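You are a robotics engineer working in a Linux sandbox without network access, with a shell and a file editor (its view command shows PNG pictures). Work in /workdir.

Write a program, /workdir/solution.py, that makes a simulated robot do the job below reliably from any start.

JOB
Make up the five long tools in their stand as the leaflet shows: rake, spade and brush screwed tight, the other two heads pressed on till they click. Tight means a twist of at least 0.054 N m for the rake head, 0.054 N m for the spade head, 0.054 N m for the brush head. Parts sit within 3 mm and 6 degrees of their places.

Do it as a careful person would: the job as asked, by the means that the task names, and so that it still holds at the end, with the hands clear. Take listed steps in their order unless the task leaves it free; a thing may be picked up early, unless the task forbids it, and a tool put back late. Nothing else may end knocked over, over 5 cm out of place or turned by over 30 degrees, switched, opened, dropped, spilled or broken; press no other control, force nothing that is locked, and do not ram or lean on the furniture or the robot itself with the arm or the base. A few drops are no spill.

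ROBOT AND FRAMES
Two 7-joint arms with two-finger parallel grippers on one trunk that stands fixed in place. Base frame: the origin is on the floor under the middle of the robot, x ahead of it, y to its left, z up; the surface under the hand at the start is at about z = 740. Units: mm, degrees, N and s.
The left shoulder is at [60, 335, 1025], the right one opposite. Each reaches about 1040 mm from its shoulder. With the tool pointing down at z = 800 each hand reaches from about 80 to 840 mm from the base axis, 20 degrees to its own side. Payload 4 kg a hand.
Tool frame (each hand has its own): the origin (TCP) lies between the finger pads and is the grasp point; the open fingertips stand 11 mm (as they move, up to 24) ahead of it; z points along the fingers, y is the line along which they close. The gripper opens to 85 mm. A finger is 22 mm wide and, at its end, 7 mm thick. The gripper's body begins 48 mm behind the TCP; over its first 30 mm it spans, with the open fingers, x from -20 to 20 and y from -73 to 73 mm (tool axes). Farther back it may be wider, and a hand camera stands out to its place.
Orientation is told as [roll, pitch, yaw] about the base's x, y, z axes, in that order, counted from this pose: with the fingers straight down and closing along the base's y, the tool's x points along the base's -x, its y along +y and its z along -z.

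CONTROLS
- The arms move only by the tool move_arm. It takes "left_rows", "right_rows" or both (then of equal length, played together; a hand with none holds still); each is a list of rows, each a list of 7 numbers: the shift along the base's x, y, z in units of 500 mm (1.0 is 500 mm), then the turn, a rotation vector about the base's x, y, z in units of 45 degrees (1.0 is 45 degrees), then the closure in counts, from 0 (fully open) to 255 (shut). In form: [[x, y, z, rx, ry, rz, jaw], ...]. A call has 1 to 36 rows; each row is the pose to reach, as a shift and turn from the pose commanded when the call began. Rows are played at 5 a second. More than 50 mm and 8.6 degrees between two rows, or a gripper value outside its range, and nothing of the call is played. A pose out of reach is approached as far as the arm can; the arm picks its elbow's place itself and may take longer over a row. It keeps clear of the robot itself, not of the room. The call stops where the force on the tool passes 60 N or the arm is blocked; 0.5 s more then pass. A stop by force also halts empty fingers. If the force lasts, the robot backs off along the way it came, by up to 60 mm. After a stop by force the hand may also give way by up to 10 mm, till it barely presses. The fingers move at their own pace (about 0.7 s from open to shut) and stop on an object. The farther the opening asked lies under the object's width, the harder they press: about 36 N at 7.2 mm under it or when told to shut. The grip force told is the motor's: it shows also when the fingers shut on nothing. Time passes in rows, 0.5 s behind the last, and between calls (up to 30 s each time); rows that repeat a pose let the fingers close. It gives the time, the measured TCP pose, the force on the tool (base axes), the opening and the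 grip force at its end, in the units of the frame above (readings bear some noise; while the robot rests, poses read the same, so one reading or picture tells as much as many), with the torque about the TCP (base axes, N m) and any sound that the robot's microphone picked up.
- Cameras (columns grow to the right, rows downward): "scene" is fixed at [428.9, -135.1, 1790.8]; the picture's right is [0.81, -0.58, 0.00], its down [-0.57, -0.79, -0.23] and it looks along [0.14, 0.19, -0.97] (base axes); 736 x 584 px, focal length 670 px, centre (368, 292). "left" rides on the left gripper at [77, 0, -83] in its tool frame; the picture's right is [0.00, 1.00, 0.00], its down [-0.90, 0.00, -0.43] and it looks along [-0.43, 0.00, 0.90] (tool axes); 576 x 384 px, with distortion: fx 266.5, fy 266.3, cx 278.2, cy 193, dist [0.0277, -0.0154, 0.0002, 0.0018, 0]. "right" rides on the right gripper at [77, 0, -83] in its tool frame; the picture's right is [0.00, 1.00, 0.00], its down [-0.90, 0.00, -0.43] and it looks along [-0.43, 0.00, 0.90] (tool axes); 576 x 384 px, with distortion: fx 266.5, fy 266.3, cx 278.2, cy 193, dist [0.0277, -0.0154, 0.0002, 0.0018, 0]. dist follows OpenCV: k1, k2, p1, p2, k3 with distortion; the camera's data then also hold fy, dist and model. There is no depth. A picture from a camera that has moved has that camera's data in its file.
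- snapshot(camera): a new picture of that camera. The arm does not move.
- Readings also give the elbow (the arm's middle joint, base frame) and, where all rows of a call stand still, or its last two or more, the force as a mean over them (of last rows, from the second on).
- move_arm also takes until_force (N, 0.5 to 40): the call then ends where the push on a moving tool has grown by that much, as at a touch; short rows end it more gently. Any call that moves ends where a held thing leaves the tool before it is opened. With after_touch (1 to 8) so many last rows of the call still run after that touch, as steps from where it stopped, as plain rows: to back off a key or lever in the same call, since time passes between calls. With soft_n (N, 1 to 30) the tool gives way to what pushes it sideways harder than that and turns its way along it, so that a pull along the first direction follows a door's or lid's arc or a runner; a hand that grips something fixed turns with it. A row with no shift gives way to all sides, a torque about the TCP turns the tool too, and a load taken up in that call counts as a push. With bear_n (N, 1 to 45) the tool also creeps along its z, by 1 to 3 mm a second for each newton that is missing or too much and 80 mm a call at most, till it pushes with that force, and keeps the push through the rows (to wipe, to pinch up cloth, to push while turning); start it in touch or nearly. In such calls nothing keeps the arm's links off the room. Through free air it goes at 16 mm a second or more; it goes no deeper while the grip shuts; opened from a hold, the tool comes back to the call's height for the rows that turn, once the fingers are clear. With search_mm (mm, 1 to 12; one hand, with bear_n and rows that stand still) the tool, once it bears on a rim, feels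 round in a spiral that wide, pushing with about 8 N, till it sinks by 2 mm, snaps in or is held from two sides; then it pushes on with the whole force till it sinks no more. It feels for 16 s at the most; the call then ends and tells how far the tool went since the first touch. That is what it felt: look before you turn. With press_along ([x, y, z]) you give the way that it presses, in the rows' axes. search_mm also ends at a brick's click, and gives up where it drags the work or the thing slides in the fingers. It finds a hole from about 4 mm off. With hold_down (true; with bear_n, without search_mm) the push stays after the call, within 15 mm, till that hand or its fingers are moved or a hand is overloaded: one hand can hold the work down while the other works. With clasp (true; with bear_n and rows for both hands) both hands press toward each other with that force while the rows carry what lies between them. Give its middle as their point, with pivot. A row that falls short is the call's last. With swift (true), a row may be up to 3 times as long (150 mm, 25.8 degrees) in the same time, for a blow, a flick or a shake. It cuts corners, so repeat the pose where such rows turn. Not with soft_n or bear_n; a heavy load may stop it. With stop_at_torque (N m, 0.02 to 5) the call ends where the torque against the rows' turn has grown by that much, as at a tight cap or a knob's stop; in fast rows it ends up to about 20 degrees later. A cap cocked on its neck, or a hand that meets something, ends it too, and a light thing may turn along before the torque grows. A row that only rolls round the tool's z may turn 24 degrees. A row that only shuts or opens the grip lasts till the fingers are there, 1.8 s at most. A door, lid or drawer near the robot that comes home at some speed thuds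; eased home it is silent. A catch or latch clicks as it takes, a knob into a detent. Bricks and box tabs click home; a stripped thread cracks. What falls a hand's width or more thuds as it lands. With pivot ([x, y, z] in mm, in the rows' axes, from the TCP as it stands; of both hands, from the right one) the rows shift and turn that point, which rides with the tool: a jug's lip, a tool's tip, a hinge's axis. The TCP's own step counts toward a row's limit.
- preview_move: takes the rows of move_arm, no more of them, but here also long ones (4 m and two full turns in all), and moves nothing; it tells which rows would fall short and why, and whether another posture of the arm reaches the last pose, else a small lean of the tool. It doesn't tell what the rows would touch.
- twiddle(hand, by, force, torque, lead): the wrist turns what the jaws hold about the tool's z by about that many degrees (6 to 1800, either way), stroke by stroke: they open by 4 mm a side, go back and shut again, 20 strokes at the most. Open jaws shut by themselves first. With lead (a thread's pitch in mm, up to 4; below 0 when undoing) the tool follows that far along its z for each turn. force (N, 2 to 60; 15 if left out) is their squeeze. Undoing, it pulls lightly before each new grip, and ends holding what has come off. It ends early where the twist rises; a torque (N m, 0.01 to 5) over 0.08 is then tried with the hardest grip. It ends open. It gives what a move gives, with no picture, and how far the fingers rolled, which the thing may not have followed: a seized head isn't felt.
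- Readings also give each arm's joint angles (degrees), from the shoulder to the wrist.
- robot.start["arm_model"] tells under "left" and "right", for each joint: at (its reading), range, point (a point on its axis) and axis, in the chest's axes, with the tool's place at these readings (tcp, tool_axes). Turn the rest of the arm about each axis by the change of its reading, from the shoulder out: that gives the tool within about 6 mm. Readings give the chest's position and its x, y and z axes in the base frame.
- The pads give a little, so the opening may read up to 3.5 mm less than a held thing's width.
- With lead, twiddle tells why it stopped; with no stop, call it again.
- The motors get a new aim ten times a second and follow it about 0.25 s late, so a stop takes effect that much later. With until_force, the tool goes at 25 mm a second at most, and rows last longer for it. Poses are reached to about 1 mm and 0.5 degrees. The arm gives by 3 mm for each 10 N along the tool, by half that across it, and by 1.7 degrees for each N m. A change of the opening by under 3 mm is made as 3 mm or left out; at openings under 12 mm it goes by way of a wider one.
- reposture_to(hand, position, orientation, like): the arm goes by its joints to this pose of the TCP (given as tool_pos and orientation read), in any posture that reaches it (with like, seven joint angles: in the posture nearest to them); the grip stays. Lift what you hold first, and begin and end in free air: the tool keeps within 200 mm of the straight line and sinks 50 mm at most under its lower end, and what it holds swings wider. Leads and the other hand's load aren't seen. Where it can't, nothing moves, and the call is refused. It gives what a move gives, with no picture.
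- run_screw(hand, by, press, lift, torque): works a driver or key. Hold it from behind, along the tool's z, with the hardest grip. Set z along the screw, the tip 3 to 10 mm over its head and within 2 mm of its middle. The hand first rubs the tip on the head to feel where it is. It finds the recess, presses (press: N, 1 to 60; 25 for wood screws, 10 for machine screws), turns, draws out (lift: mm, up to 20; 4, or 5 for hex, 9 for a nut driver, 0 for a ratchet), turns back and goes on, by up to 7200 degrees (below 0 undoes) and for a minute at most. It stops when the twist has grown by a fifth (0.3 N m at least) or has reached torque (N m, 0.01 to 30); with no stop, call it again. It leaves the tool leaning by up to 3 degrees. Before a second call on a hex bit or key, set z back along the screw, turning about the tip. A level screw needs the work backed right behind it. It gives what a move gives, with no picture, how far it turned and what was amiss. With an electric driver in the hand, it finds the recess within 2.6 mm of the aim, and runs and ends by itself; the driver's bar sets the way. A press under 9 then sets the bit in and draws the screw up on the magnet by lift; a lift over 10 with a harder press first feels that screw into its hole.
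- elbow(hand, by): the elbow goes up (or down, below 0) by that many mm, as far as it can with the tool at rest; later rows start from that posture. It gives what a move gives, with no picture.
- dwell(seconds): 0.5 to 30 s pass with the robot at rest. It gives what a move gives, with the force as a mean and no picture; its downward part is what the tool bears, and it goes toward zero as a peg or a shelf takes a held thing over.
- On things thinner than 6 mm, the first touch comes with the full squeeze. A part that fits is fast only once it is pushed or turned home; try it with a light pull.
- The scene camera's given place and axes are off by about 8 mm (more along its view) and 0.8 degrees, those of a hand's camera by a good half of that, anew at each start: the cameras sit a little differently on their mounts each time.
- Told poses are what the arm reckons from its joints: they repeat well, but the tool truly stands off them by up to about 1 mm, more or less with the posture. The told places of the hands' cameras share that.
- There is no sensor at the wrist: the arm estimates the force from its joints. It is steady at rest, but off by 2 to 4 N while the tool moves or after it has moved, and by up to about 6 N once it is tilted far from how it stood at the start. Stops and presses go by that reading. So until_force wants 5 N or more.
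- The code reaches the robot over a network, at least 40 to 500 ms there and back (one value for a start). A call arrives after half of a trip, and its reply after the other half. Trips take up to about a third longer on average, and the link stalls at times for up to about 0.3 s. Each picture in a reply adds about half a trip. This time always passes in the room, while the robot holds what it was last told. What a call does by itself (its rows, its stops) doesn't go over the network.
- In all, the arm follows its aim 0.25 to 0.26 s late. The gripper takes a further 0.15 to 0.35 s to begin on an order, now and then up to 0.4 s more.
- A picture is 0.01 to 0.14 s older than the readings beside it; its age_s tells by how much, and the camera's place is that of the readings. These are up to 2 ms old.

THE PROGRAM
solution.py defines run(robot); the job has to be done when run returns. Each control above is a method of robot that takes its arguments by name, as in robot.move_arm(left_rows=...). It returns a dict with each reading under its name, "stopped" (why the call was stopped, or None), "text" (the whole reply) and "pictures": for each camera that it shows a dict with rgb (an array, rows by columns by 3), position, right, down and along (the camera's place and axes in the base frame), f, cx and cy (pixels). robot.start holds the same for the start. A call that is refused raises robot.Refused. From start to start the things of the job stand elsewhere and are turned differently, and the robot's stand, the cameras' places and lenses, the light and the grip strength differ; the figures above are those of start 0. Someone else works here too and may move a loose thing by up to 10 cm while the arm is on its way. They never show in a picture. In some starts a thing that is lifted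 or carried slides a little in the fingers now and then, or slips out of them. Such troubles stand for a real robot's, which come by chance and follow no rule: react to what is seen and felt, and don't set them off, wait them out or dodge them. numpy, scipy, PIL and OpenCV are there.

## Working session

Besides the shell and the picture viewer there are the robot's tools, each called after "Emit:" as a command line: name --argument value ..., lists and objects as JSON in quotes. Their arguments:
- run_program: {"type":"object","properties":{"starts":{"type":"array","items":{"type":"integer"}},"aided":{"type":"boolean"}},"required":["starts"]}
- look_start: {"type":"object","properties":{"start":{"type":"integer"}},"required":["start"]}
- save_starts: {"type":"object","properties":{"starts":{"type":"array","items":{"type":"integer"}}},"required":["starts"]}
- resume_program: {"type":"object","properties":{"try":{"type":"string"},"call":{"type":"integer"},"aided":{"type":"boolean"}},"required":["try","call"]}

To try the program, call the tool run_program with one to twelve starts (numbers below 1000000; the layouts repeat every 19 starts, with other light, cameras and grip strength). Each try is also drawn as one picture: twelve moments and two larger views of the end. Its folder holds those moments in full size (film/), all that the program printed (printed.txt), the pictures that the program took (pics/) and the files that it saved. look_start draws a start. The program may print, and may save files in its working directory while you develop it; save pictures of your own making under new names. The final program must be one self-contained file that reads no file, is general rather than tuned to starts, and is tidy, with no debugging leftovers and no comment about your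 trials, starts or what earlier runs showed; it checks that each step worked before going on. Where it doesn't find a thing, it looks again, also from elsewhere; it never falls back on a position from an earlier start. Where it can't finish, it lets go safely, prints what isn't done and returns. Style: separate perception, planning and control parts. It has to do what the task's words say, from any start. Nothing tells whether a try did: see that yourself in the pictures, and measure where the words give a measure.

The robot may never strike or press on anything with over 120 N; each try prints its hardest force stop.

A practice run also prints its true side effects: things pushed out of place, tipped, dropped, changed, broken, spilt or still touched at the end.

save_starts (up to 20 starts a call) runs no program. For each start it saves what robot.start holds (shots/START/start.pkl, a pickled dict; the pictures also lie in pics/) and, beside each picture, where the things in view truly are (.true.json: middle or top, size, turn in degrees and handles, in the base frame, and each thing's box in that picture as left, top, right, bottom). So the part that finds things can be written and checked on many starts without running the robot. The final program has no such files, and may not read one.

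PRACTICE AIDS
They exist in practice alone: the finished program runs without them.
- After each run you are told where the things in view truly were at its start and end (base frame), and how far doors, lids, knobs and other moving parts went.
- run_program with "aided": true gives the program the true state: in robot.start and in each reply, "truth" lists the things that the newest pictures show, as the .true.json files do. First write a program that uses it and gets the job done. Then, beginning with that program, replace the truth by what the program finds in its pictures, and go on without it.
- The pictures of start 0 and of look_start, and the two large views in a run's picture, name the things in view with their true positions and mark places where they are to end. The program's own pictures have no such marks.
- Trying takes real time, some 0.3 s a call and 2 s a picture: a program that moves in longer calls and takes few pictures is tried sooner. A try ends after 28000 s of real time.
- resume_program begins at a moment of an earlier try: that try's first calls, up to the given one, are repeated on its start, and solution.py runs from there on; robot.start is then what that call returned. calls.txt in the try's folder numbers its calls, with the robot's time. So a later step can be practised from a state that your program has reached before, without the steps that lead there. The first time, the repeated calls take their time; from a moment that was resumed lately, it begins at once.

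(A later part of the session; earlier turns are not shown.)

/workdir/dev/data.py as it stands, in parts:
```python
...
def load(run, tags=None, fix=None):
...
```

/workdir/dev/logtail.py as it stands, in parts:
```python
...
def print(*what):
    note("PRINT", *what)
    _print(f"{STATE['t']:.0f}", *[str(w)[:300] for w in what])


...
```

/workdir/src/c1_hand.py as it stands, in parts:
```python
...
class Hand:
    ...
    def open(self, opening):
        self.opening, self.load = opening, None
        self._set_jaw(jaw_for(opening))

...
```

View /workdir/runs/053_start495/film.png

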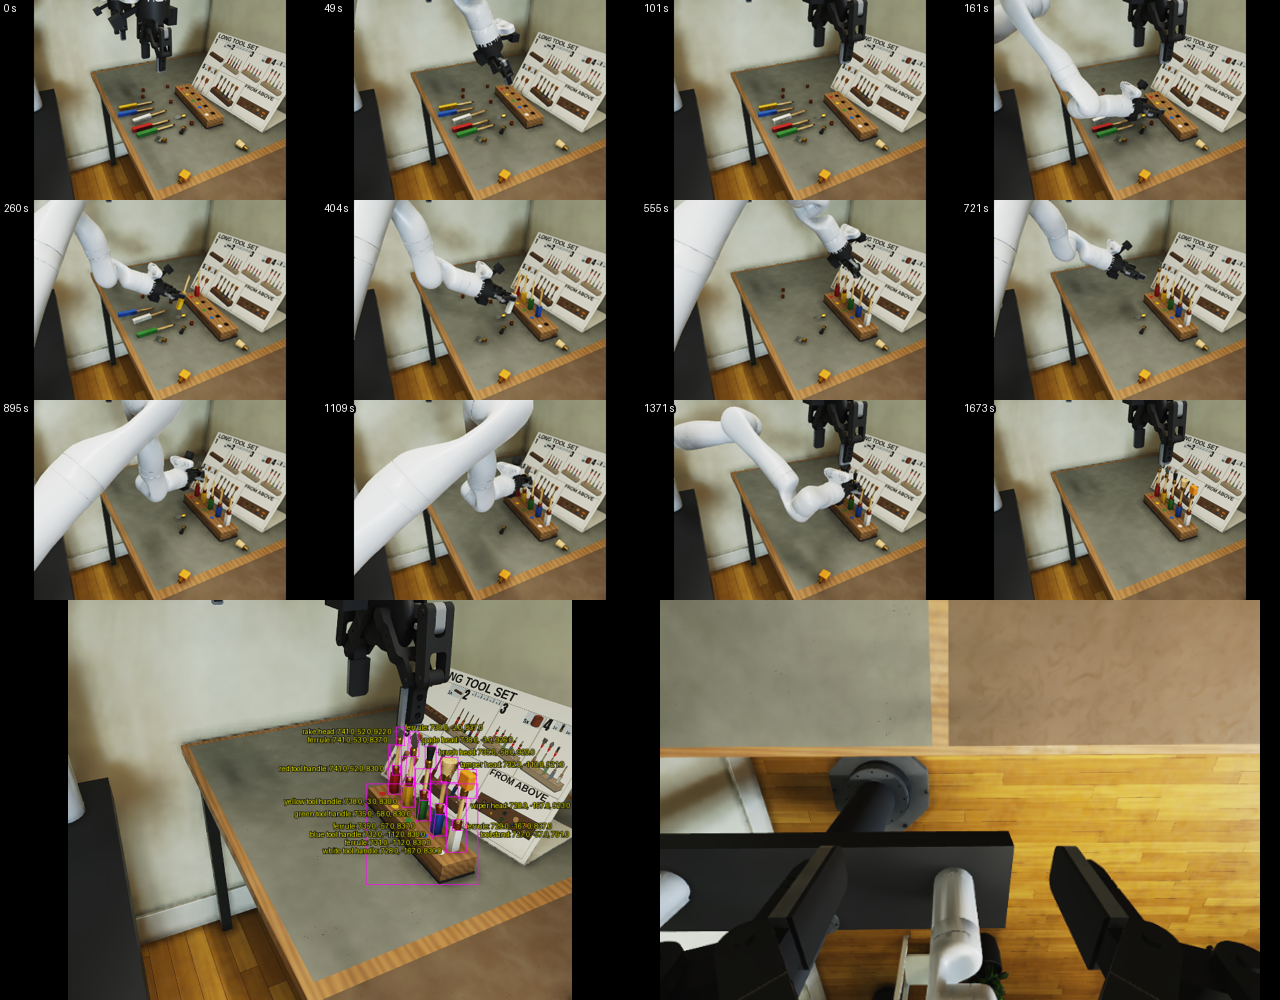

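View /workdir/runs/053_start504/film.png

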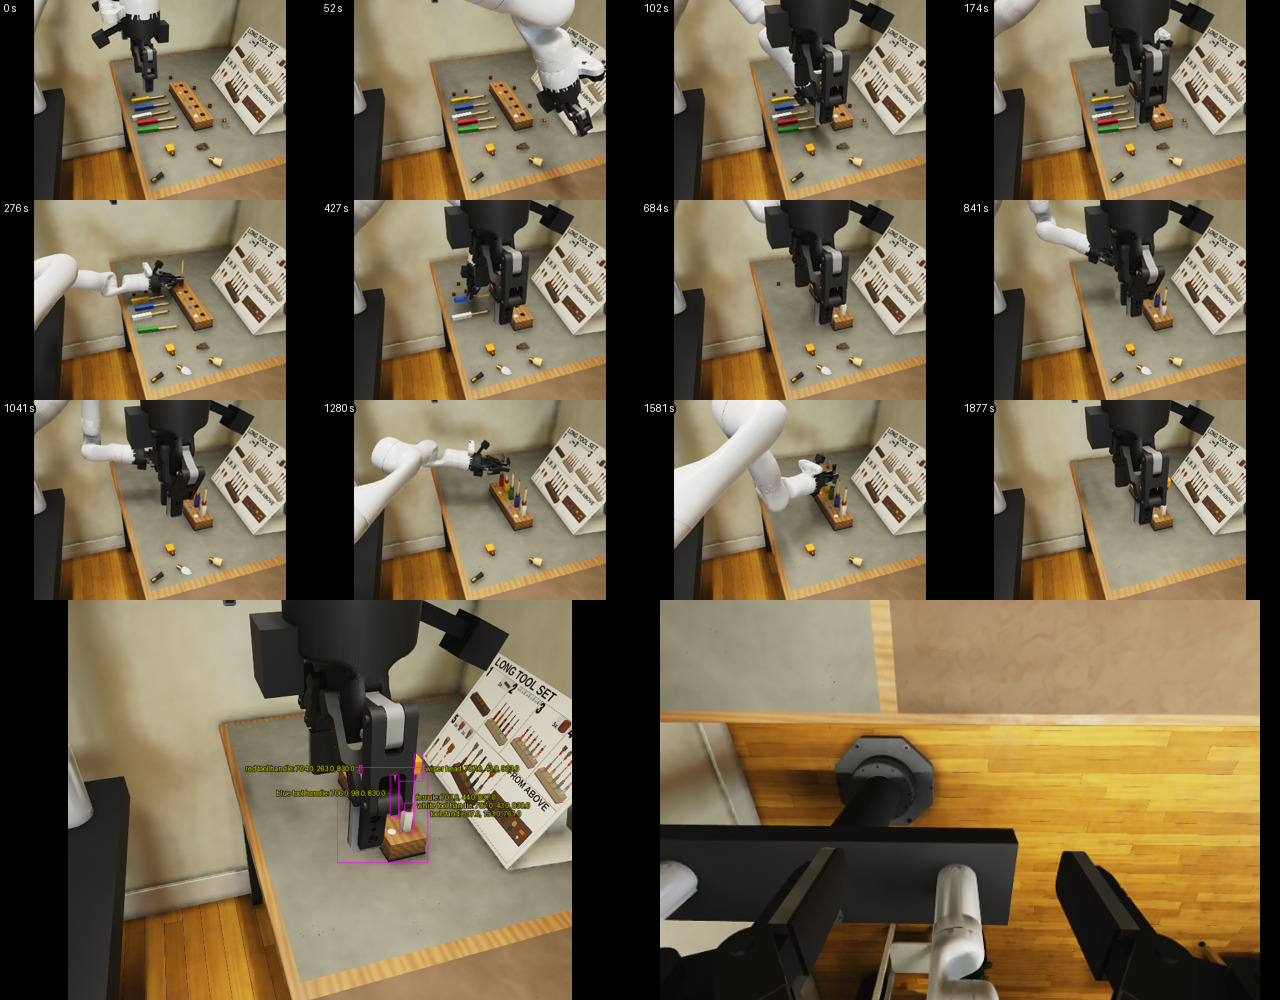

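View /workdir/runs/053_start502/film.png

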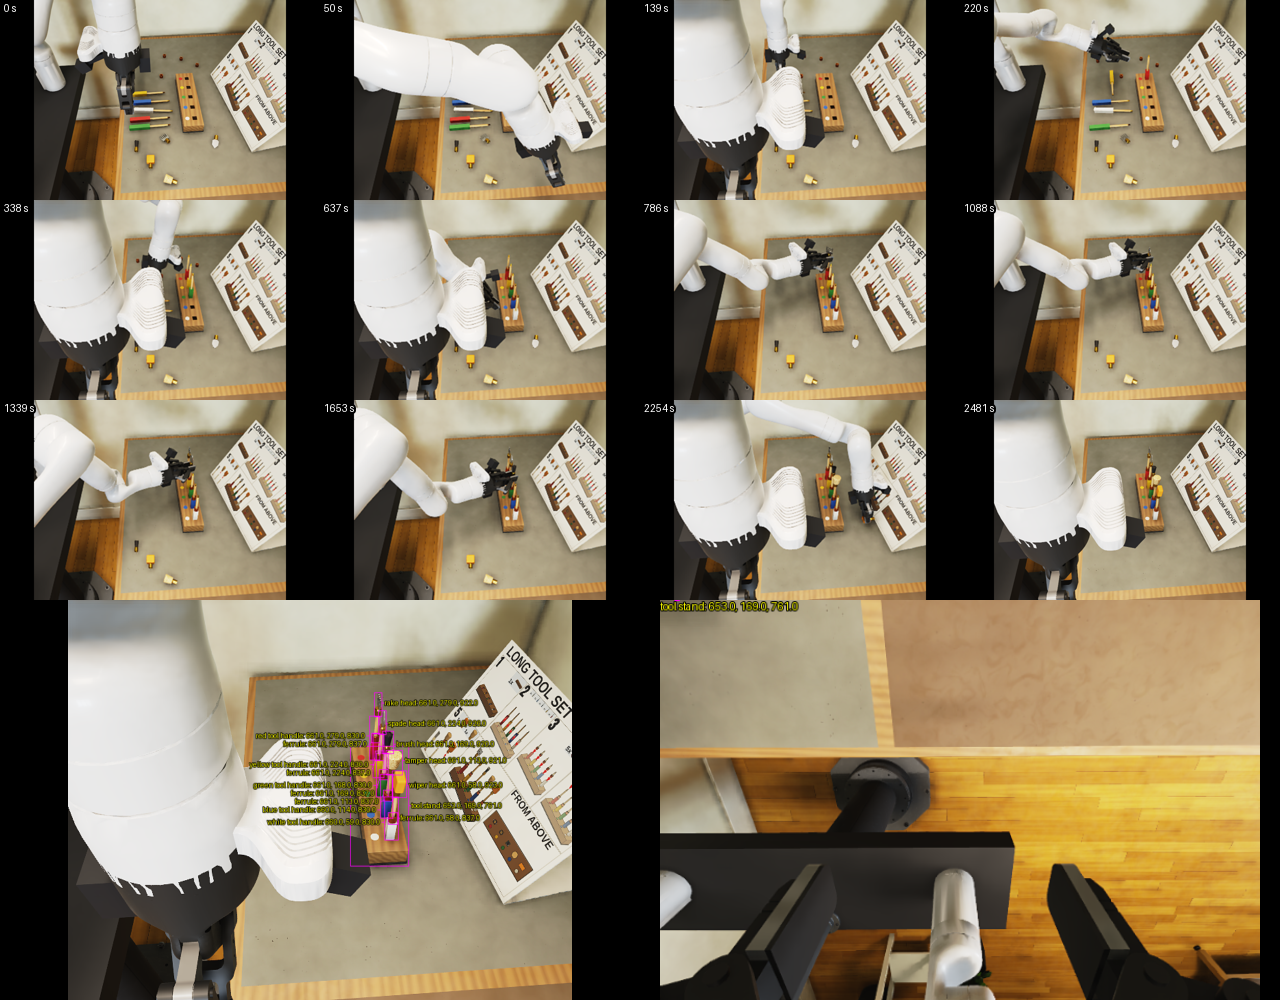

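```bash
cd /workdir/runs/053_start495; ls; ls pics | head -30; head -30 calls.txt | cut -c1-200
```

```text
calls.txt
film
film.png
pics
printed.txt
solution.py
000_left.json
000_left.png
000_right.json
000_right.png
000_scene.json
000_scene.png
015_left.json
015_left.png
019_left.json
019_left.png
022_left.json
022_left.png
030_right.json
030_right.png
033_right.json
033_right.png
038_right.json
038_right.png
042_right.json
042_right.png
047_right.json
047_right.png
053_right.json
053_right.png
065_left.json
065_left.png
068_left.json
068_left.png
072_left.json
072_left.png
1 2.7 s reposture_to
2 5.4 s reposture_to
3 8.0 s reposture_to
4 10.6 s reposture_to
5 13.9 s reposture_to
6 17.1 s reposture_to
7 20.3 s reposture_to
8 22.8 s reposture_to
9 25.4 s reposture_to
10 26.4 s dwell
11 26.4 s snapshot
12 29.1 s reposture_to
13 30.2 s dwell
14 30.2 s snapshot
15 32.7 s reposture_to
16 33.7 s dwell
17 33.8 s snapshot
18 35.6 s reposture_to
19 37.6 s reposture_to
20 40.0 s reposture_to
21 42.5 s reposture_to
22 43.5 s dwell
23 43.5 s snapshot
24 46.2 s reposture_to
25 47.2 s dwell
26 47.3 s snapshot
27 49.4 s reposture_to
28 51.6 s reposture_to
29 52.6 s dwell
30 52.7 s snapshot
```

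```bash
cd /workdir/runs/053_start495; sed -n 24,66p calls.txt | tr '\n' ';' | cut -c1-1200; echo; python - <<'E'
import json,glob,cv2,numpy as np
names=['015_left','019_left','022_left','030_right','033_right','038_right','042_right','047_right','053_right']
ims=[]
for n in names:
    j=json.load(open(f'pics/{n}.json'))
    print(n,np.round(j['position']))
    im=cv2.imread(f'pics/{n}.png'); im=cv2.resize(im,(432,288)); cv2.putText(im,n,(5,20),0,0.6,(0,255,255),2); ims.append(im)
cv2.imwrite('/tmp/m495.png',np.vstack([np.hstack(ims[i:i+3]) for i in (0,3,6)]))
fs=sorted(glob.glob('../053_start504/pics/*.png'))[-4:]
print(fs)
ims=[cv2.imread(f) for f in fs]
cv2.imwrite('/tmp/m504.png',np.vstack([np.hstack(ims[:2]),np.hstack(ims[2:])]))
E
```

```text
24 46.2 s reposture_to;25 47.2 s dwell;26 47.3 s snapshot;27 49.4 s reposture_to;28 51.6 s reposture_to;29 52.6 s dwell;30 52.7 s snapshot;31 56.5 s reposture_to;32 57.5 s dwell;33 57.6 s snapshot;34 60.3 s reposture_to;35 63.4 s reposture_to;36 64.5 s dwell;37 64.5 s snapshot;38 67.0 s reposture_to;39 69.6 s reposture_to;40 72.1 s reposture_to;41 73.2 s dwell;42 73.2 s snapshot;43 76.5 s reposture_to;44 79.5 s reposture_to;45 82.4 s reposture_to;46 83.2 s reposture_to;47 84.0 s reposture_to;48 86.4 s reposture_to;49 89.0 s reposture_to;50 90.0 s dwell;51 90.1 s snapshot;52 92.7 s reposture_to;53 93.8 s dwell;54 93.8 s snapshot;55 96.3 s reposture_to;56 97.4 s dwell;57 97.4 s snapshot;58 99.5 s reposture_to;59 101.4 s reposture_to;60 103.8 s reposture_to;61 106.3 s reposture_to;62 107.3 s dwell;63 107.4 s snapshot;64 110.0 s reposture_to;65 111.0 s dwell;66 111.1 s snapshot;

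015_left [ 480.  300. 1091.]
019_left [ 720.  300. 1091.]
022_left [ 721.   40. 1090.]
030_right [ 481. -220. 1089.]
033_right [ 720. -219. 1090.]
038_right [ 481.   41. 1090.]
042_right [696.  40. 989.]
047_right [585.  31. 936.]
053_right [698. -20. 985.]
['../053_start504/pics/926_right.png', '../053_start504/pics/930_right.png', '../053_start504/pics/944_right.png', '../053_start504/pics/949_right.png']
```

View /tmp/m495.png

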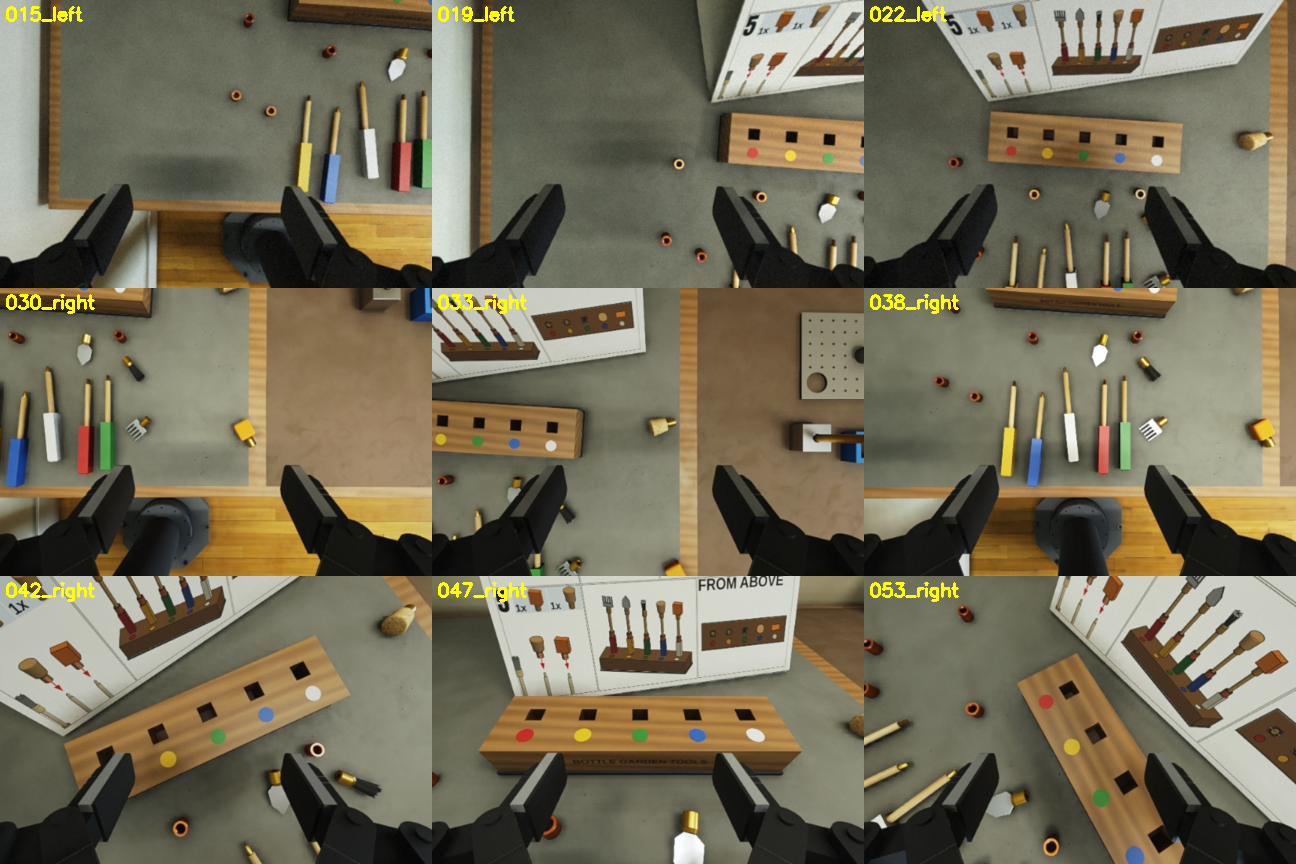

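View /tmp/m504.png

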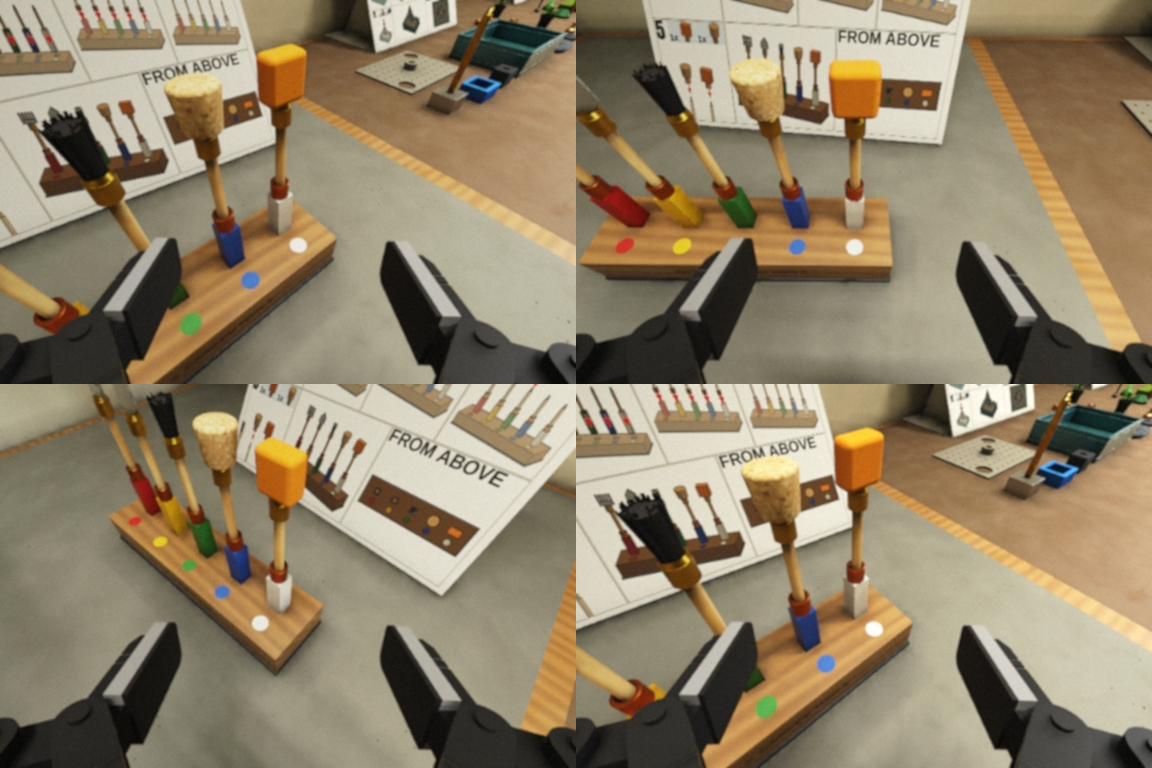

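```bash
cd /workdir; sed -n 2030,2320p solution.py
```

```text
        if kind.role != "head":
            return Feel(22.0, 8.0, 16.0, 1.5) if kind is FERRULE else Feel(14.0, 8.0, 8.0, 1.7)
        return Feel(14.0, 6.0, 3.4, 2.1, 0.9) if kind.screwed else Feel(24.0, 13.0, 3.4, 2.1, 0.9)


class Job(Crew):
    def __init__(self, robot):
        super().__init__(robot)
        self.begun, self.done, self.fastened, self.turned, self.upset = set(), set(), set(), {}, False

    def run(self):
        try:
            self.persist(self.survey, self.let_go, 4)
            with suppress(GivenUp):
                self.persist(self.clear_the_way, self.take_stock, 4)
            self.persist(self.follow_leaflet, self.take_stock, 30)
        except GivenUp:
            print("Giving up.")
        finally:
            self.finish()

    def persist(self, action, recover, tries):
        """Does something; after each mishap it recovers and goes on, unless the same one keeps holding the work up."""
        setbacks = []
        for _ in range(tries):
            try:
                if self.upset:
                    recover()
                    self.upset = False
                return action()
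            except Mishap as mishap:
                print(f"Setback: {mishap}.")
                setbacks.append((str(mishap), len(self.done)))
                self.upset = True
            if setbacks.count(setbacks[-1]) == 4:
                break
        raise GivenUp

    def let_go(self):
        """Gets the working hand empty and out into free air."""
        hand = self.busy
        if hand is None:
            return
        reach = Reach(hand.chain, obstacles(self.world), hand.opening, hand.load)
        if not hand.empty:
            if reach.hand_room([hand.pose]) < 5.0:
                hand.go(hand.aim.shifted(45.0 * Z), step=10.0)
            self.put_down(hand, self.fits_later)
        else:
            hand.open(max(hand.width, SCREW_OPENING))
            if reach.hand_room([hand.pose]) < 10.0:
                hand.go(hand.aim.shifted(-55.0 * hand.aim.R[:, 2]), step=15.0)

    def take_stock(self):
        """Frees the hand, looks over the tools whose work was broken off, and finds the loose parts anew."""
        self.let_go()
        pictures = sum(self.locate_stand().values(), [])
        self.world.stand = refit_stand(pictures, self.world) or self.world.stand
        slots = {slot for _, slot in self.begun - self.done}
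        for kind, slot in chain(*reversed(LEAFLET)):
            shown_by_ferrule = kind.role == "handle" and ("ferrule", slot) in self.world.fitted
            if slot in slots and (kind, slot) in self.begun and not shown_by_ferrule and self.inspect(kind, slot) is None:
                self.done.discard((kind, slot))
                self.fastened.discard(kind)
        self.locate_parts(pictures, fallen=True)

    def finish(self):
        for action in (self.let_go, self.drop_load, *(partial(self.park, hand) for hand in self.hands)):
            with suppress(Mishap):
                action()
        missing = [f"the {kind.name} at the {COLOURS[slot]} dot" for panel in LEAFLET for kind, slot in panel
                   if (kind, slot) not in self.done]
        print("Not done: " + ", ".join(missing) + "." if missing else "All five tools are made up.")

    def drop_load(self):
        """As a last resort, sets a held part down on whatever is below it."""
        hand = self.busy
        if hand is not None and not hand.empty:
            hand.sink(max(hand.pose.p[2] - TABLE - 20.0, 0.0), 8.0, step=5.0)
            hand.open(40.0)
            hand.go(hand.aim.shifted(-55.0 * hand.aim.R[:, 2]), step=15.0)

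    # ---- the order of work

    def fits_later(self, part):
        """Whether a part could be fitted from where it is when its turn comes."""
        number = next(n for n, panel in enumerate(LEAFLET) if part.kind in dict(panel))
        slot = 2 if part.kind is FERRULE else part.kind.slot
        left = [other for other in self.world.loose if any(other.kind in dict(panel) for panel in LEAFLET[number + 1:])]
        handles = {("handle", other) for other in SLOTS if other != slot or number > 0}
        later = replace(self.world, loose=left + [part], fitted=self.world.fitted | handles)
        return any(self.planner(hand, later).pick_and_fit(part, slot) for hand in self.hands)

    def move_one_of(self, parts):
        """Brings one of the parts to a better spot; tells whether a hand could get at any."""
        for part in parts:
            plan = self.best(lambda planner: planner.pick_to_move(part))
            if plan is not None:
                if self.pick(part, *plan):
                    self.put_down(plan[0], self.fits_later)
                return True
        return False

    def clear_the_way(self):
        """Brings out the parts that would be out of reach once the handles stand."""
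        awkward = [part for part in self.world.loose if not self.fits_later(part)]
        while self.move_one_of(awkward):
            awkward = [part for part in awkward if part in self.world.loose]

    def follow_leaflet(self):
        for panel in LEAFLET:
            self.work_through(panel)

    def work_through(self, panel):
        """Does the steps of one panel of the leaflet, in whichever order their parts can be got at."""
        for _ in range(3 * len(panel)):
            steps = [step for step in panel if step not in self.done]
            if not steps:
                return
            if not any(self.make_up(*step) for step in steps):
                parts = [part for part in self.world.loose if part.kind in dict(steps)]
                if not parts:
                    raise Mishap(f"the {steps[0][0].name} is nowhere to be seen")
                hindering = sorted(self.world.loose, key=lambda other: gap_between(other, parts[0]))[1:2]
                if not self.move_one_of(parts + hindering):
                    raise Mishap(f"no hand can get at the {parts[0].kind.name}")
        raise Mishap("the work is not getting on")

    def make_up(self, kind, slot):
        """Does one step of the leaflet; tells whether there was a way to."""
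        if (kind.role, slot) not in self.world.fitted:
            hole = self.world.stand.hole(slot)
            parts = sorted((p for p in self.world.loose if p.kind is kind), key=lambda p: np.linalg.norm(p.middle - hole))
            plans = ((part, self.best(lambda planner: planner.pick_and_fit(part, slot))) for part in parts)
            part, plan = next(((part, plan) for part, plan in plans if plan is not None), (None, None))
            if plan is None:
                return False
            if not self.pick(part, *plan):
                return True
            self.begun.add((kind, slot))
            self.turned[kind] = 0.0
            self.fit(plan[0], kind, slot)
        if kind.role == "head" and kind not in self.fastened:
            if kind is WIPER:
                self.square_up(kind)
            if (self.screw if kind.screwed else self.press)(kind):
                self.fastened.add(kind)
        seat, doubtful = self.inspect(kind, slot), kind.role == "head" and kind not in self.fastened
        if seat is None or seat.height > (2.0 if doubtful else 4.5):
            self.fastened.discard(kind)
            raise Mishap(f"the {kind.name} is not home")
        self.done.add((kind, slot))
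        return True

    # ---- fitting

    def fit(self, hand, kind, slot):
        """Takes the held part to the stand and puts it in; if it does not go in, measures anew."""
        self.check_hold(hand)
        for aside in (0.0, 15.0, -25.0, 25.0, 0.0):
            fitting = self.sight(hand, kind, slot, aside)
            if fitting is not None and self.lower(hand, kind, slot, fitting):
                hand.open(kind.width + 10.0)
                self.world.fitted.add((kind.role, slot))
                hand.go(hand.aim.shifted(fitting.withdrawn.p - fitting.home.p), step=15.0)
                return
        raise Mishap(f"the {kind.name} did not go in")

    def sight(self, hand, kind, slot, aside):
        """Measures the held part and the stand in one picture. Gives the way in, or None if the stand is not
        where it was or the part has slid so far that the way has to be planned anew."""
        planned, plan = hand.load, self.planner(hand).fit(hand.load, slot, aside)
        if plan is None:
            raise Mishap(f"the {kind.name} cannot be fitted as it is held")
        self.travel(hand, plan[2])
        picture = self.check_hold(hand)
        stand = refit_stand([picture], self.world)
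        self.world.stand = stand or recover_stand(picture, self.world) or self.world.stand
        if stand is None or (np.linalg.norm(planned.pose.way_to(hand.load.pose), axis=1) > [10.0, 5.0]).any():
            return None
        return Fitting.of(hand.load, stand.seated(kind, slot), plan[1].swing)

    def lower(self, hand, kind, slot, fitting):
        """Feels the part down into or onto its place, at spots round the one that was seen; tells whether it went.
        It is in when it has come well below the rim, but not past its home, nor tipped."""
        feel, head = Feel.of(kind), kind.role == "head"
        hand.go(fitting.approach, step=15.0, turn_step=5.0)
        hand.go(fitting.entry, step=15.0)
        for back, aside in feel.pitch * SPOTS:
            above = fitting.above.shifted((back - feel.lead) * fitting.away + aside * np.cross(Z, fitting.away))
            hand.go(above, step=10.0)
            hand.trim(above)
            hand.sink(6.0 + feel.depth, feel.force)
            if head or not hand.holds(kind.width):
                self.check_hold(hand)
            height = hand.pose.world(hand.load.pose.p)[2] - self.world.stand.seated(kind, slot).pose.p[2]
            if -2.5 < height < fitting.drop - feel.needed:
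                if head:
                    hand.sink(height + 12.0, 13.0)
                else:
                    hand.sink(height + 2.0, 10.0, step=5.0)
                hand.rest(1.0)
                return True
            hand.go(hand.aim.shifted((above.p[2] - hand.aim.p[2]) * Z), step=10.0)
        hand.go(fitting.entry)
        hand.go(fitting.approach)
        return False

    # ---- making heads fast

    def come_to(self, head, plan_with):
        """Brings a hand before a head on its stud and has a look. Gives the hand, its plan and the head's home."""
        plan = self.best(plan_with)
        if plan is None:
            raise Mishap(f"no hand can get at the {head.name} on its handle")
        hand, move, postures = plan
        self.travel(hand, postures)
        hand.open(85.0)
        if self.measure(hand.picture(), head, head.slot) is None and self.inspect(head, head.slot, hand) is None:
            raise Mishap(f"the {head.name} is not on its stud")
        self.travel(hand, postures)
        return hand, replace(move, axis=self.world.stand.seated(head, head.slot).pose.p)

    def press(self, head):
        """Presses a head on with the side of the shut fingers; tells whether it clicked."""
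        hand, press = self.come_to(head, lambda planner: planner.pressing(head))
        hand.shut()
        hand.go(press.entry, step=15.0, turn_step=5.0)
        hand.go(press.over, step=15.0)
        clicks = hand.clicks
        for force in (28.0, 38.0):
            if hand.clicks == clicks:
                hand.sink(15.0 + 1.3 * force, force, step=3.0)
                hand.go(press.over, step=10.0)
        hand.go(press.entry, step=15.0)
        return hand.clicks > clicks

    def reach_round(self, head):
        """Brings the open fingers round the socket of a head on its stud. Gives the hand and its widest stroke."""
        hand, stroke = self.come_to(head, lambda planner: planner.screwing(head))
        hand.open(SCREW_OPENING)
        hand.go(stroke.entry, step=15.0, turn_step=5.0)
        hand.go(stroke.at(0.5), step=12.0)
        return hand, stroke

    def square_up(self, head):
        """Turns a press-on head on its stud till it faces as in the leaflet."""
        for _ in range(5):
            seat = self.inspect(head, head.slot)
            if seat is None:
                raise Mishap(f"the {head.name} is not on its stud")
            if abs(seat.facing) < SQUARE:
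                return
            hand, stroke = self.reach_round(head)
            share = np.clip(seat.facing / stroke.angle, -1.0, 1.0) / 2
            hand.follow((SCREW_OPENING, stroke.through(0.5, 0.5 - share)), (0.0, stroke.through(0.5 - share, 0.5 + share)))
            hand.sink(14.0, 13.0)
            hand.open(SCREW_OPENING)
            hand.go(stroke.at(0.5), turn_step=5.0)
            hand.go(stroke.entry, step=15.0)
        raise Mishap(f"the {head.name} does not face as it should")

    def screw(self, head):
        """Turns a head stroke by stroke with the hardest grip, till it resists with the twist that is asked for or has
        had far more turns than its thread is long. Tells whether the twist was felt."""
        hand, stroke = self.reach_round(head)
        hand.follow((SCREW_OPENING, stroke.through(0.5, 0.0)))
        forth, back = (0.0, stroke.through(0.0, 1.0)), (SCREW_OPENING, stroke.through(1.0, 0.0))
        firm, limit = 0, max(self.turned.get(head, 0.0), THREAD) + 900.0
        while True:
            turned = self.turned[head] = self.turned.get(head, 0.0) + stroke.angle
            if turned <= THREAD and turned % 360 > stroke.angle:
                hand.follow(forth, back)
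                continue
            hand.follow(forth)
            gripped, twist = hand.holds(head.width), hand.twist_about(stroke.axis)
            hand.open(SCREW_OPENING)
            twist -= hand.twist_about(stroke.axis)
            firm = firm + 1 if twist > TIGHT and turned > THREAD else max(firm - 1, 0)
            if firm == SURE or not gripped or turned > limit:
                break
            hand.follow(back)
        hand.follow((SCREW_OPENING, stroke.through(1.0, 0.5)))
        hand.go(stroke.entry, step=15.0)
        if not gripped:
            raise Mishap(f"the fingers have lost the {head.name}")
        return firm == SURE


def run(robot):
    Job(robot).run()
```

```bash
cd /workdir; grep -nE "roll_of|facing|FACING|def " solution.py | sed -n 1,260p | cut -c1-150 | grep -iE "roll|facing"
```

```text
56:def tool_axes(camera_side, lean=0.0, roll=0.0):
145:    def standing(kind, base, facing=0.0):
146:        return Part(kind, Pose(np.asarray(base, float), turn(Z, facing)))
177:    def rolled(self, deg):
878:def roll_of(picture, part):
913:        seen = seen.rolled(roll_of(picture, seen))
921:    """How a part sits in the stand: how far above its home, and how far anticlockwise from its proper facing."""
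923:    facing: float
927:        doubled = sum(heading(2 * seat.facing) for seat in seats)
936:    for facing in range(-80, 100, 20) if kind.bladed else [0]:
937:        quality, part = fit_part(views, home.rolled(facing), home.pose.p, freedoms, [9.0, 2.0, 2.0][:len(freedoms)], caution=0.004)
939:    return max(fits, key=lambda fit: fit[0] - 0.001 * abs(fit[1].facing))
1308:        facing = bearing(part.pose.R[:, 0]) + style.side
1309:        model = Part.standing(kind, part.pose.p, facing) if part.axis[2] > 0 else part
1311:        tip = foot + heading(facing) * FINGER_HALF_WIDTH * cos * np.sign(sin) + tip_height * Z
1315:        facing = bearing(model.axis) + style.side
1319:    R = tool_axes(facing, style.lean)
2281:            if abs(seat.facing) < SQUARE:
2284:            share = np.clip(seat.facing / stroke.angle, -1.0, 1.0) / 2
```

```bash
cd /workdir; sed -n 868,975p solution.py; sed -n 1335,1470p solution.py
```

```text
        part = Part.lying(part.kind, part.middle, bearing(part.axis))
    quality, part = fit_loose(views, part, 7.0)
    if part.kind is FERRULE and not part.raised:
        shapes = [Part.lying(FERRULE, part.middle, direction) for direction in range(0, 180, 30)]
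        shapes.append(Part.standing(FERRULE, [*part.middle[:2], TABLE]))
        rival = max((fit_loose(views, shape, 3.0) for shape in shapes), key=lambda fit: fit[0])
        return rival if rival[0] > quality + 0.03 else (quality, part)
    return quality, part


def roll_of(picture, part):
    """By how much a held blade is rolled between the pads. The slant of the edges of its near face tells that."""
    material, corners = bodies_of(part.kind)[1]
    face = corners[corners[:, 0] * part.pose.local(picture.eye.p)[0] > 0]
    view, y = unit(part.middle - picture.eye.p), picture.tool.R[:, 1]
    freedoms = [swivel(part.axis, 12.0), slide(y), slide(np.cross(y, view)), slide(3 * view), swivel(y, 12.0)]
    _, seen = fit_part([(picture, None)], part, part.at(28.0), freedoms, [2.0, 0.0, 0.0, 1.0, 1.0],
                       [(material, part.pose.world(face)), bodies_at(part)[0]], caution=0.002)
    return part.pose.way_to(seen.pose)[1] @ part.axis


def tipped_fits(picture, head):
    """Yields (quality, part) for the ways in which a held head may have tipped between the pads, as far as they show
    clearly. The qualities are lessened, the more so the farther it would have tipped."""
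    y, pivot = picture.tool.R[:, 1], head.at(SOCKET_LENGTH / 2)
    for angle in (*range(-100, -10, 10), *range(20, 70, 10)):
        part = Part(head.kind, head.pose.turned(turn(y, angle), pivot))
        freedoms = [slide(y), slide(np.cross(y, unit(part.middle - picture.eye.p)))]
        quality, part = fit_part([(picture, None)], part, pivot, freedoms, [3.0, 9.0], caution=0.005)
        if quality > CLEAR - 0.02:
            yield quality - 0.035 - 0.0007 * abs(angle), part


def refit_held(picture, held):
    """(quality, part in the tool's frame) for a held part, which may have slid or swung between the pads.
    In the hand's shade its colours tell nothing, and only a handle is long enough to show how far off it is."""
    part, (x, y, z), views = held.carried_to(picture.tool), picture.tool.R.T, [(picture, None)]
    upward = np.cross(y, unit(part.middle - picture.eye.p))
    quality, seen = fit_part(views, part, part.middle, [slide(y), slide(upward)], [3.0, 9.0], caution=0.005)
    if part.kind.role == "handle":
        part = Part(part.kind, part.pose.shifted((seen.middle - part.middle) @ y * y))
        bodies = bodies_at(part) + [(COLOURS[part.kind.slot], part.pose.world(box(8.0, 8.0, GRIP_LENGTH, GRIP_LENGTH)))]
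        freedoms = [slide(x), slide(z), swivel(y, 70.0), slide(y)]
        quality, seen = fit_part(views, part, part.at(70.0), freedoms, [10.0, 5.0, 6.0, 0.0], bodies, caution=0.01)
    elif part.kind.screwed and part.kind.bladed:
        seen = seen.rolled(roll_of(picture, seen))
    if part.kind.role == "head":    # in poor light, a head counts as unmoved
        quality, seen = max([(quality, seen), (FAIR, part), *tipped_fits(picture, part)], key=lambda fit: fit[0])
    return quality, seen.held_by(picture.tool)


@dataclass(frozen=True)
class Seat:
    """How a part sits in the stand: how far above its home, and how far anticlockwise from its proper facing."""
    height: float
    facing: float

    @staticmethod
    def mean(seats):
        doubled = sum(heading(2 * seat.facing) for seat in seats)
        return Seat(np.mean([seat.height for seat in seats]), bearing(doubled) / 2)


def refit_seated(picture, world, kind, slot):
    """(quality, seat) for a part in the stand. A blade may face any way; of two that look alike, the nearer counts."""
    home, views = world.stand.seated(kind, slot), [(picture, picture.grey(world.stand))]
    freedoms = [slide(Z), slide(unit(np.cross(Z, home.middle - picture.eye.p)))] + [swivel(Z, 12.0)] * kind.bladed
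    fits = []
    for facing in range(-80, 100, 20) if kind.bladed else [0]:
        quality, part = fit_part(views, home.rolled(facing), home.pose.p, freedoms, [9.0, 2.0, 2.0][:len(freedoms)], caution=0.004)
        fits.append((quality, Seat(part.pose.p[2] - home.pose.p[2], wrap(2 * (bearing(part.pose.R[:, 0]) - world.stand.inward)) / 2)))
    return max(fits, key=lambda fit: fit[0] - 0.001 * abs(fit[1].facing))


# ======================================================================================================
# Planning: the robot's shape, the room it has, and its postures
# ======================================================================================================

FINGER_HALF_WIDTH = 11.0
CAMERA_PLACE = np.array([77.0, 0.0, -83.0])


def fingertip(opening):
    """How far the fingertips stand ahead of the TCP: they swing back as they open."""
    return np.sqrt(57.15 ** 2 - (opening / 2 - 5.0) ** 2) - 32.5


def finger_links(opening):
    """The (y, z) of the two joints of a finger's outer link."""
    return (opening / 2 + 18 + 0.06 * opening, fingertip(opening) - 48), (55 + 0.11 * opening, -65 - 0.35 * opening)


def beads(a, b, radius, count):
    """Spheres (x, y, z, radius) in a row."""
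    return np.c_[np.linspace(a, b, count), np.full(count, radius)]


@lru_cache(maxsize=None)
def hand_shape(opening):
    """The hand as spheres in the tool's frame."""
    h, tip = opening / 2, fingertip(opening)
    knee, heel = finger_links(opening)
    finger = [beads([x, h + y, tip - back], [x, h + y, tip - 37], 1.5, 7)
              for x in (-9.5, -3.0, 3.0, 9.5) for y, back in ((1.5, 1.5), (5.5, 1.5), (8.5, 7.0))]
    for x in (-1, 1):
        finger += [beads([7 * x, *knee], [7 * x, *heel], 7.5, 7), beads([6 * x, *heel], [6 * x, 30, -92], 9, 4),
                   beads([13 * x, h + 7, tip - 44], [13 * x, 13, -80], 7.5, 7)]
    finger = np.concatenate(finger)
    whole, bulk = Space(part_blocks(part)), Space(part_blocks(part)[-1:])
    by_socket = kind.role == "head" and style.back >= 0.0
    for back in np.arange(8.0 if by_socket else 1.0):
        grasp = grasp_of(part, replace(style, back=style.back + back))
        wide, shut = (placed(hand_shape(round(opening)), grasp.pose.p, grasp.pose.R) for opening in (grasp.opening, grasp.width))
        if whole.room(wide) > 1.5 and (not by_socket or bulk.room(shut) > 0.5):
            return grasp.style
    return None


def grasps_in(part, styles, cost_of):
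    """The grasps in those of the styles that suit a part, the best first."""
    styles = styles if part.steep else filter(None, (suited(part.kind, style) for style in styles))
    return sorted((grasp_of(part, style, cost_of(style)) for style in styles), key=lambda grasp: grasp.cost)


def fitting_grasps(part):
    """Grasps with which a part can go straight into the stand."""
    if part.raised:
        return []
    if part.steep:
        leans = (38.0, 46.0, 54.0, 33.0)
        styles = [Style(side, lean, play) for lean in leans for side in np.arange(0.0, 360.0, 15.0) for play in (7.0, 4.0)]
    else:   # upright fingers reach deepest round a head's thin socket
        leans = (0.0, -5.0, -12.0, -19.0) if part.kind.role == "head" else (-12.0, -5.0, -19.0)
        styles = [Style(0.0, lean, play, askew) for lean in leans for play in (6.0, 4.0)
                  for askew in ((0.0, 180.0) if part.kind is FERRULE else (0.0,))]
    weight = 3.0 if part.kind.role == "head" else 1.0
    return grasps_in(part, styles, lambda style: weight * abs(style.lean - leans[0]) + 4 * (7.0 - style.play))


def moving_grasps(part):
    """Grasps that only have to bring a part to a better spot on the table."""
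    spare = 2.0 if part.raised else 0.0     # its height is less well known
    if part.steep:
        leans = (12.0, -12.0, 25.0, 38.0, 52.0) if part.axis[2] > 0 else (-12.0, -25.0, -38.0)
        styles = [Style(side, lean, play, high=spare + high) for lean in leans for side in np.arange(0.0, 360.0, 20.0)
                  for play, high in ((7.0, 0.0), (4.0, 0.0), (4.0, 2.0))]
    else:
        bulky = part.kind in (TAMPER, WIPER) and not part.on_edge
        backs = (0.0, 20.0, 38.0) if part.kind.role == "handle" else (0.0, -27.0) if bulky else (0.0,)
        styles = [Style(side, lean, play, askew, back, spare + high, roll)
                  for lean in (0.0, 12.0, -12.0, 25.0, 38.0, 52.0) for side in (0.0, 180.0)
                  for askew in (0.0, 15.0, -15.0, 30.0, -30.0)
                  for play, high, roll in ((11.0, 0.0, 0.0), (6.0, 0.0, 0.0), (6.0, 2.0, 0.0), (5.0, 3.0, 12.0), (5.0, 3.0, -12.0))
                  for back in backs if back >= 0.0 or not askew]     # cork and sponge would jam, not swing
    return grasps_in(part, styles, lambda style: abs(style.lean) / 4 + 15 * abs(style.back) / part.kind.hold + abs(style.askew)
                     + abs(style.roll) + 3 * (11.0 - style.play) + 5 * style.high)


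def release_of(held, width):
    """The grasp that sets a held part on the table as it would rest there, or as near to that as the hand can.
    A wiper that is held on edge is tipped so far that it falls flat."""
    kind, opening = held.kind, width + 14.0

    def unrest(tool):
        part = held.carried_to(tool)
        on_edge = max(abs(part.pose.R[2, 1]) - 0.5, 0.0) if kind is WIPER else 0.0
        slope = min(abs(part.slope - kind.rest[1]), 90.0 - part.slope if kind is FERRULE else np.inf)
        return slope + 100 * on_edge + 10 * abs(tool.R[2, 1])

    tool = min((Pose(np.zeros(3), tool_axes(0.0, lean, roll)) for lean in np.arange(-20.0, 55.0)
                for roll in (0.0, 12.0, -12.0, 45.0, -45.0)), key=unrest)
    fingers = tool.world(np.concatenate(finger_bodies(width) + finger_bodies(opening))) - TABLE_GAP * Z
    lowest = np.concatenate([fingers, *corners_of([held.carried_to(tool)])])[:, 2].min()
    return Grasp(tool.shifted((TABLE - lowest) * Z), opening, width, held)


def carrying(held, goal):
    """The tool pose that brings a held part to where `goal` is."""
    R = goal.pose.R @ held.pose.R.T
    return Pose(goal.pose.p - R @ held.pose.p, R)


@dataclass(frozen=True, eq=False)
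class Fitting:
    """The tool poses of a part's way into the stand."""
    home: Pose
    drop: float         # how far above its home the part is clear of the stand and the handle
    rise: float         # how far the open fingers go up as they leave; they duck under the bulk of a head
    swing: float

    @staticmethod
    def of(held, seated, swing):
        seated = Part(seated.kind, seated.pose.turned(turn(Z, swing + BACKLASH * seated.kind.screwed)))
        drop, rise = {"handle": (HOLE_DEPTH, 15.0), "ferrule": (HANDLES[0].length - GRIP_LENGTH, 15.0),
                      "head": (10.0, -15.0)}[seated.kind.role]
        return Fitting(carrying(held, seated), drop, rise, swing)

    @property
    def away(self):
        return -heading(bearing(self.home.R[:, 2]))

    @property
    def above(self):
        return self.home.shifted((self.drop + 6.0) * Z)

    @property
    def entry(self):
        return self.above.shifted(10.0 * Z)

    @property
    def approach(self):
        return self.entry.shifted(55.0 * self.away)

    @property
    def withdrawn(self):
        return self.home.shifted(60.0 * self.away + self.rise * Z)

    def sightings(self, dot):
        """From these the camera sees both the held part and the marks on the stand."""
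        lean = np.degrees(np.arccos(-self.home.R[2, 2]))
        return [look_pose(dot, distance, bearing(-self.away), min(lean, most))
                for most in (62.0, 53.0) for distance in (215.0, 250.0, 290.0)]


@dataclass(frozen=True, eq=False)
class Stroke:
    """A clockwise swing of the level hand round the socket of a head."""
    axis: np.ndarray
    first: float
    last: float

    @property
    def angle(self):
        return self.first - self.last

    def at(self, share):
        R = tool_axes(self.first - share * self.angle, 78.0)
        return Pose(self.axis + 2.0 * Z - R[:, 2] * (fingertip(2 * SOCKET_RADIUS) - 8.0), R)

    def through(self, start, end):
        count = int(np.ceil(abs(end - start) * self.angle / 8.0))
        return [self.at(share) for share in np.linspace(start, end, count + 1)[1:]]

    @property
```

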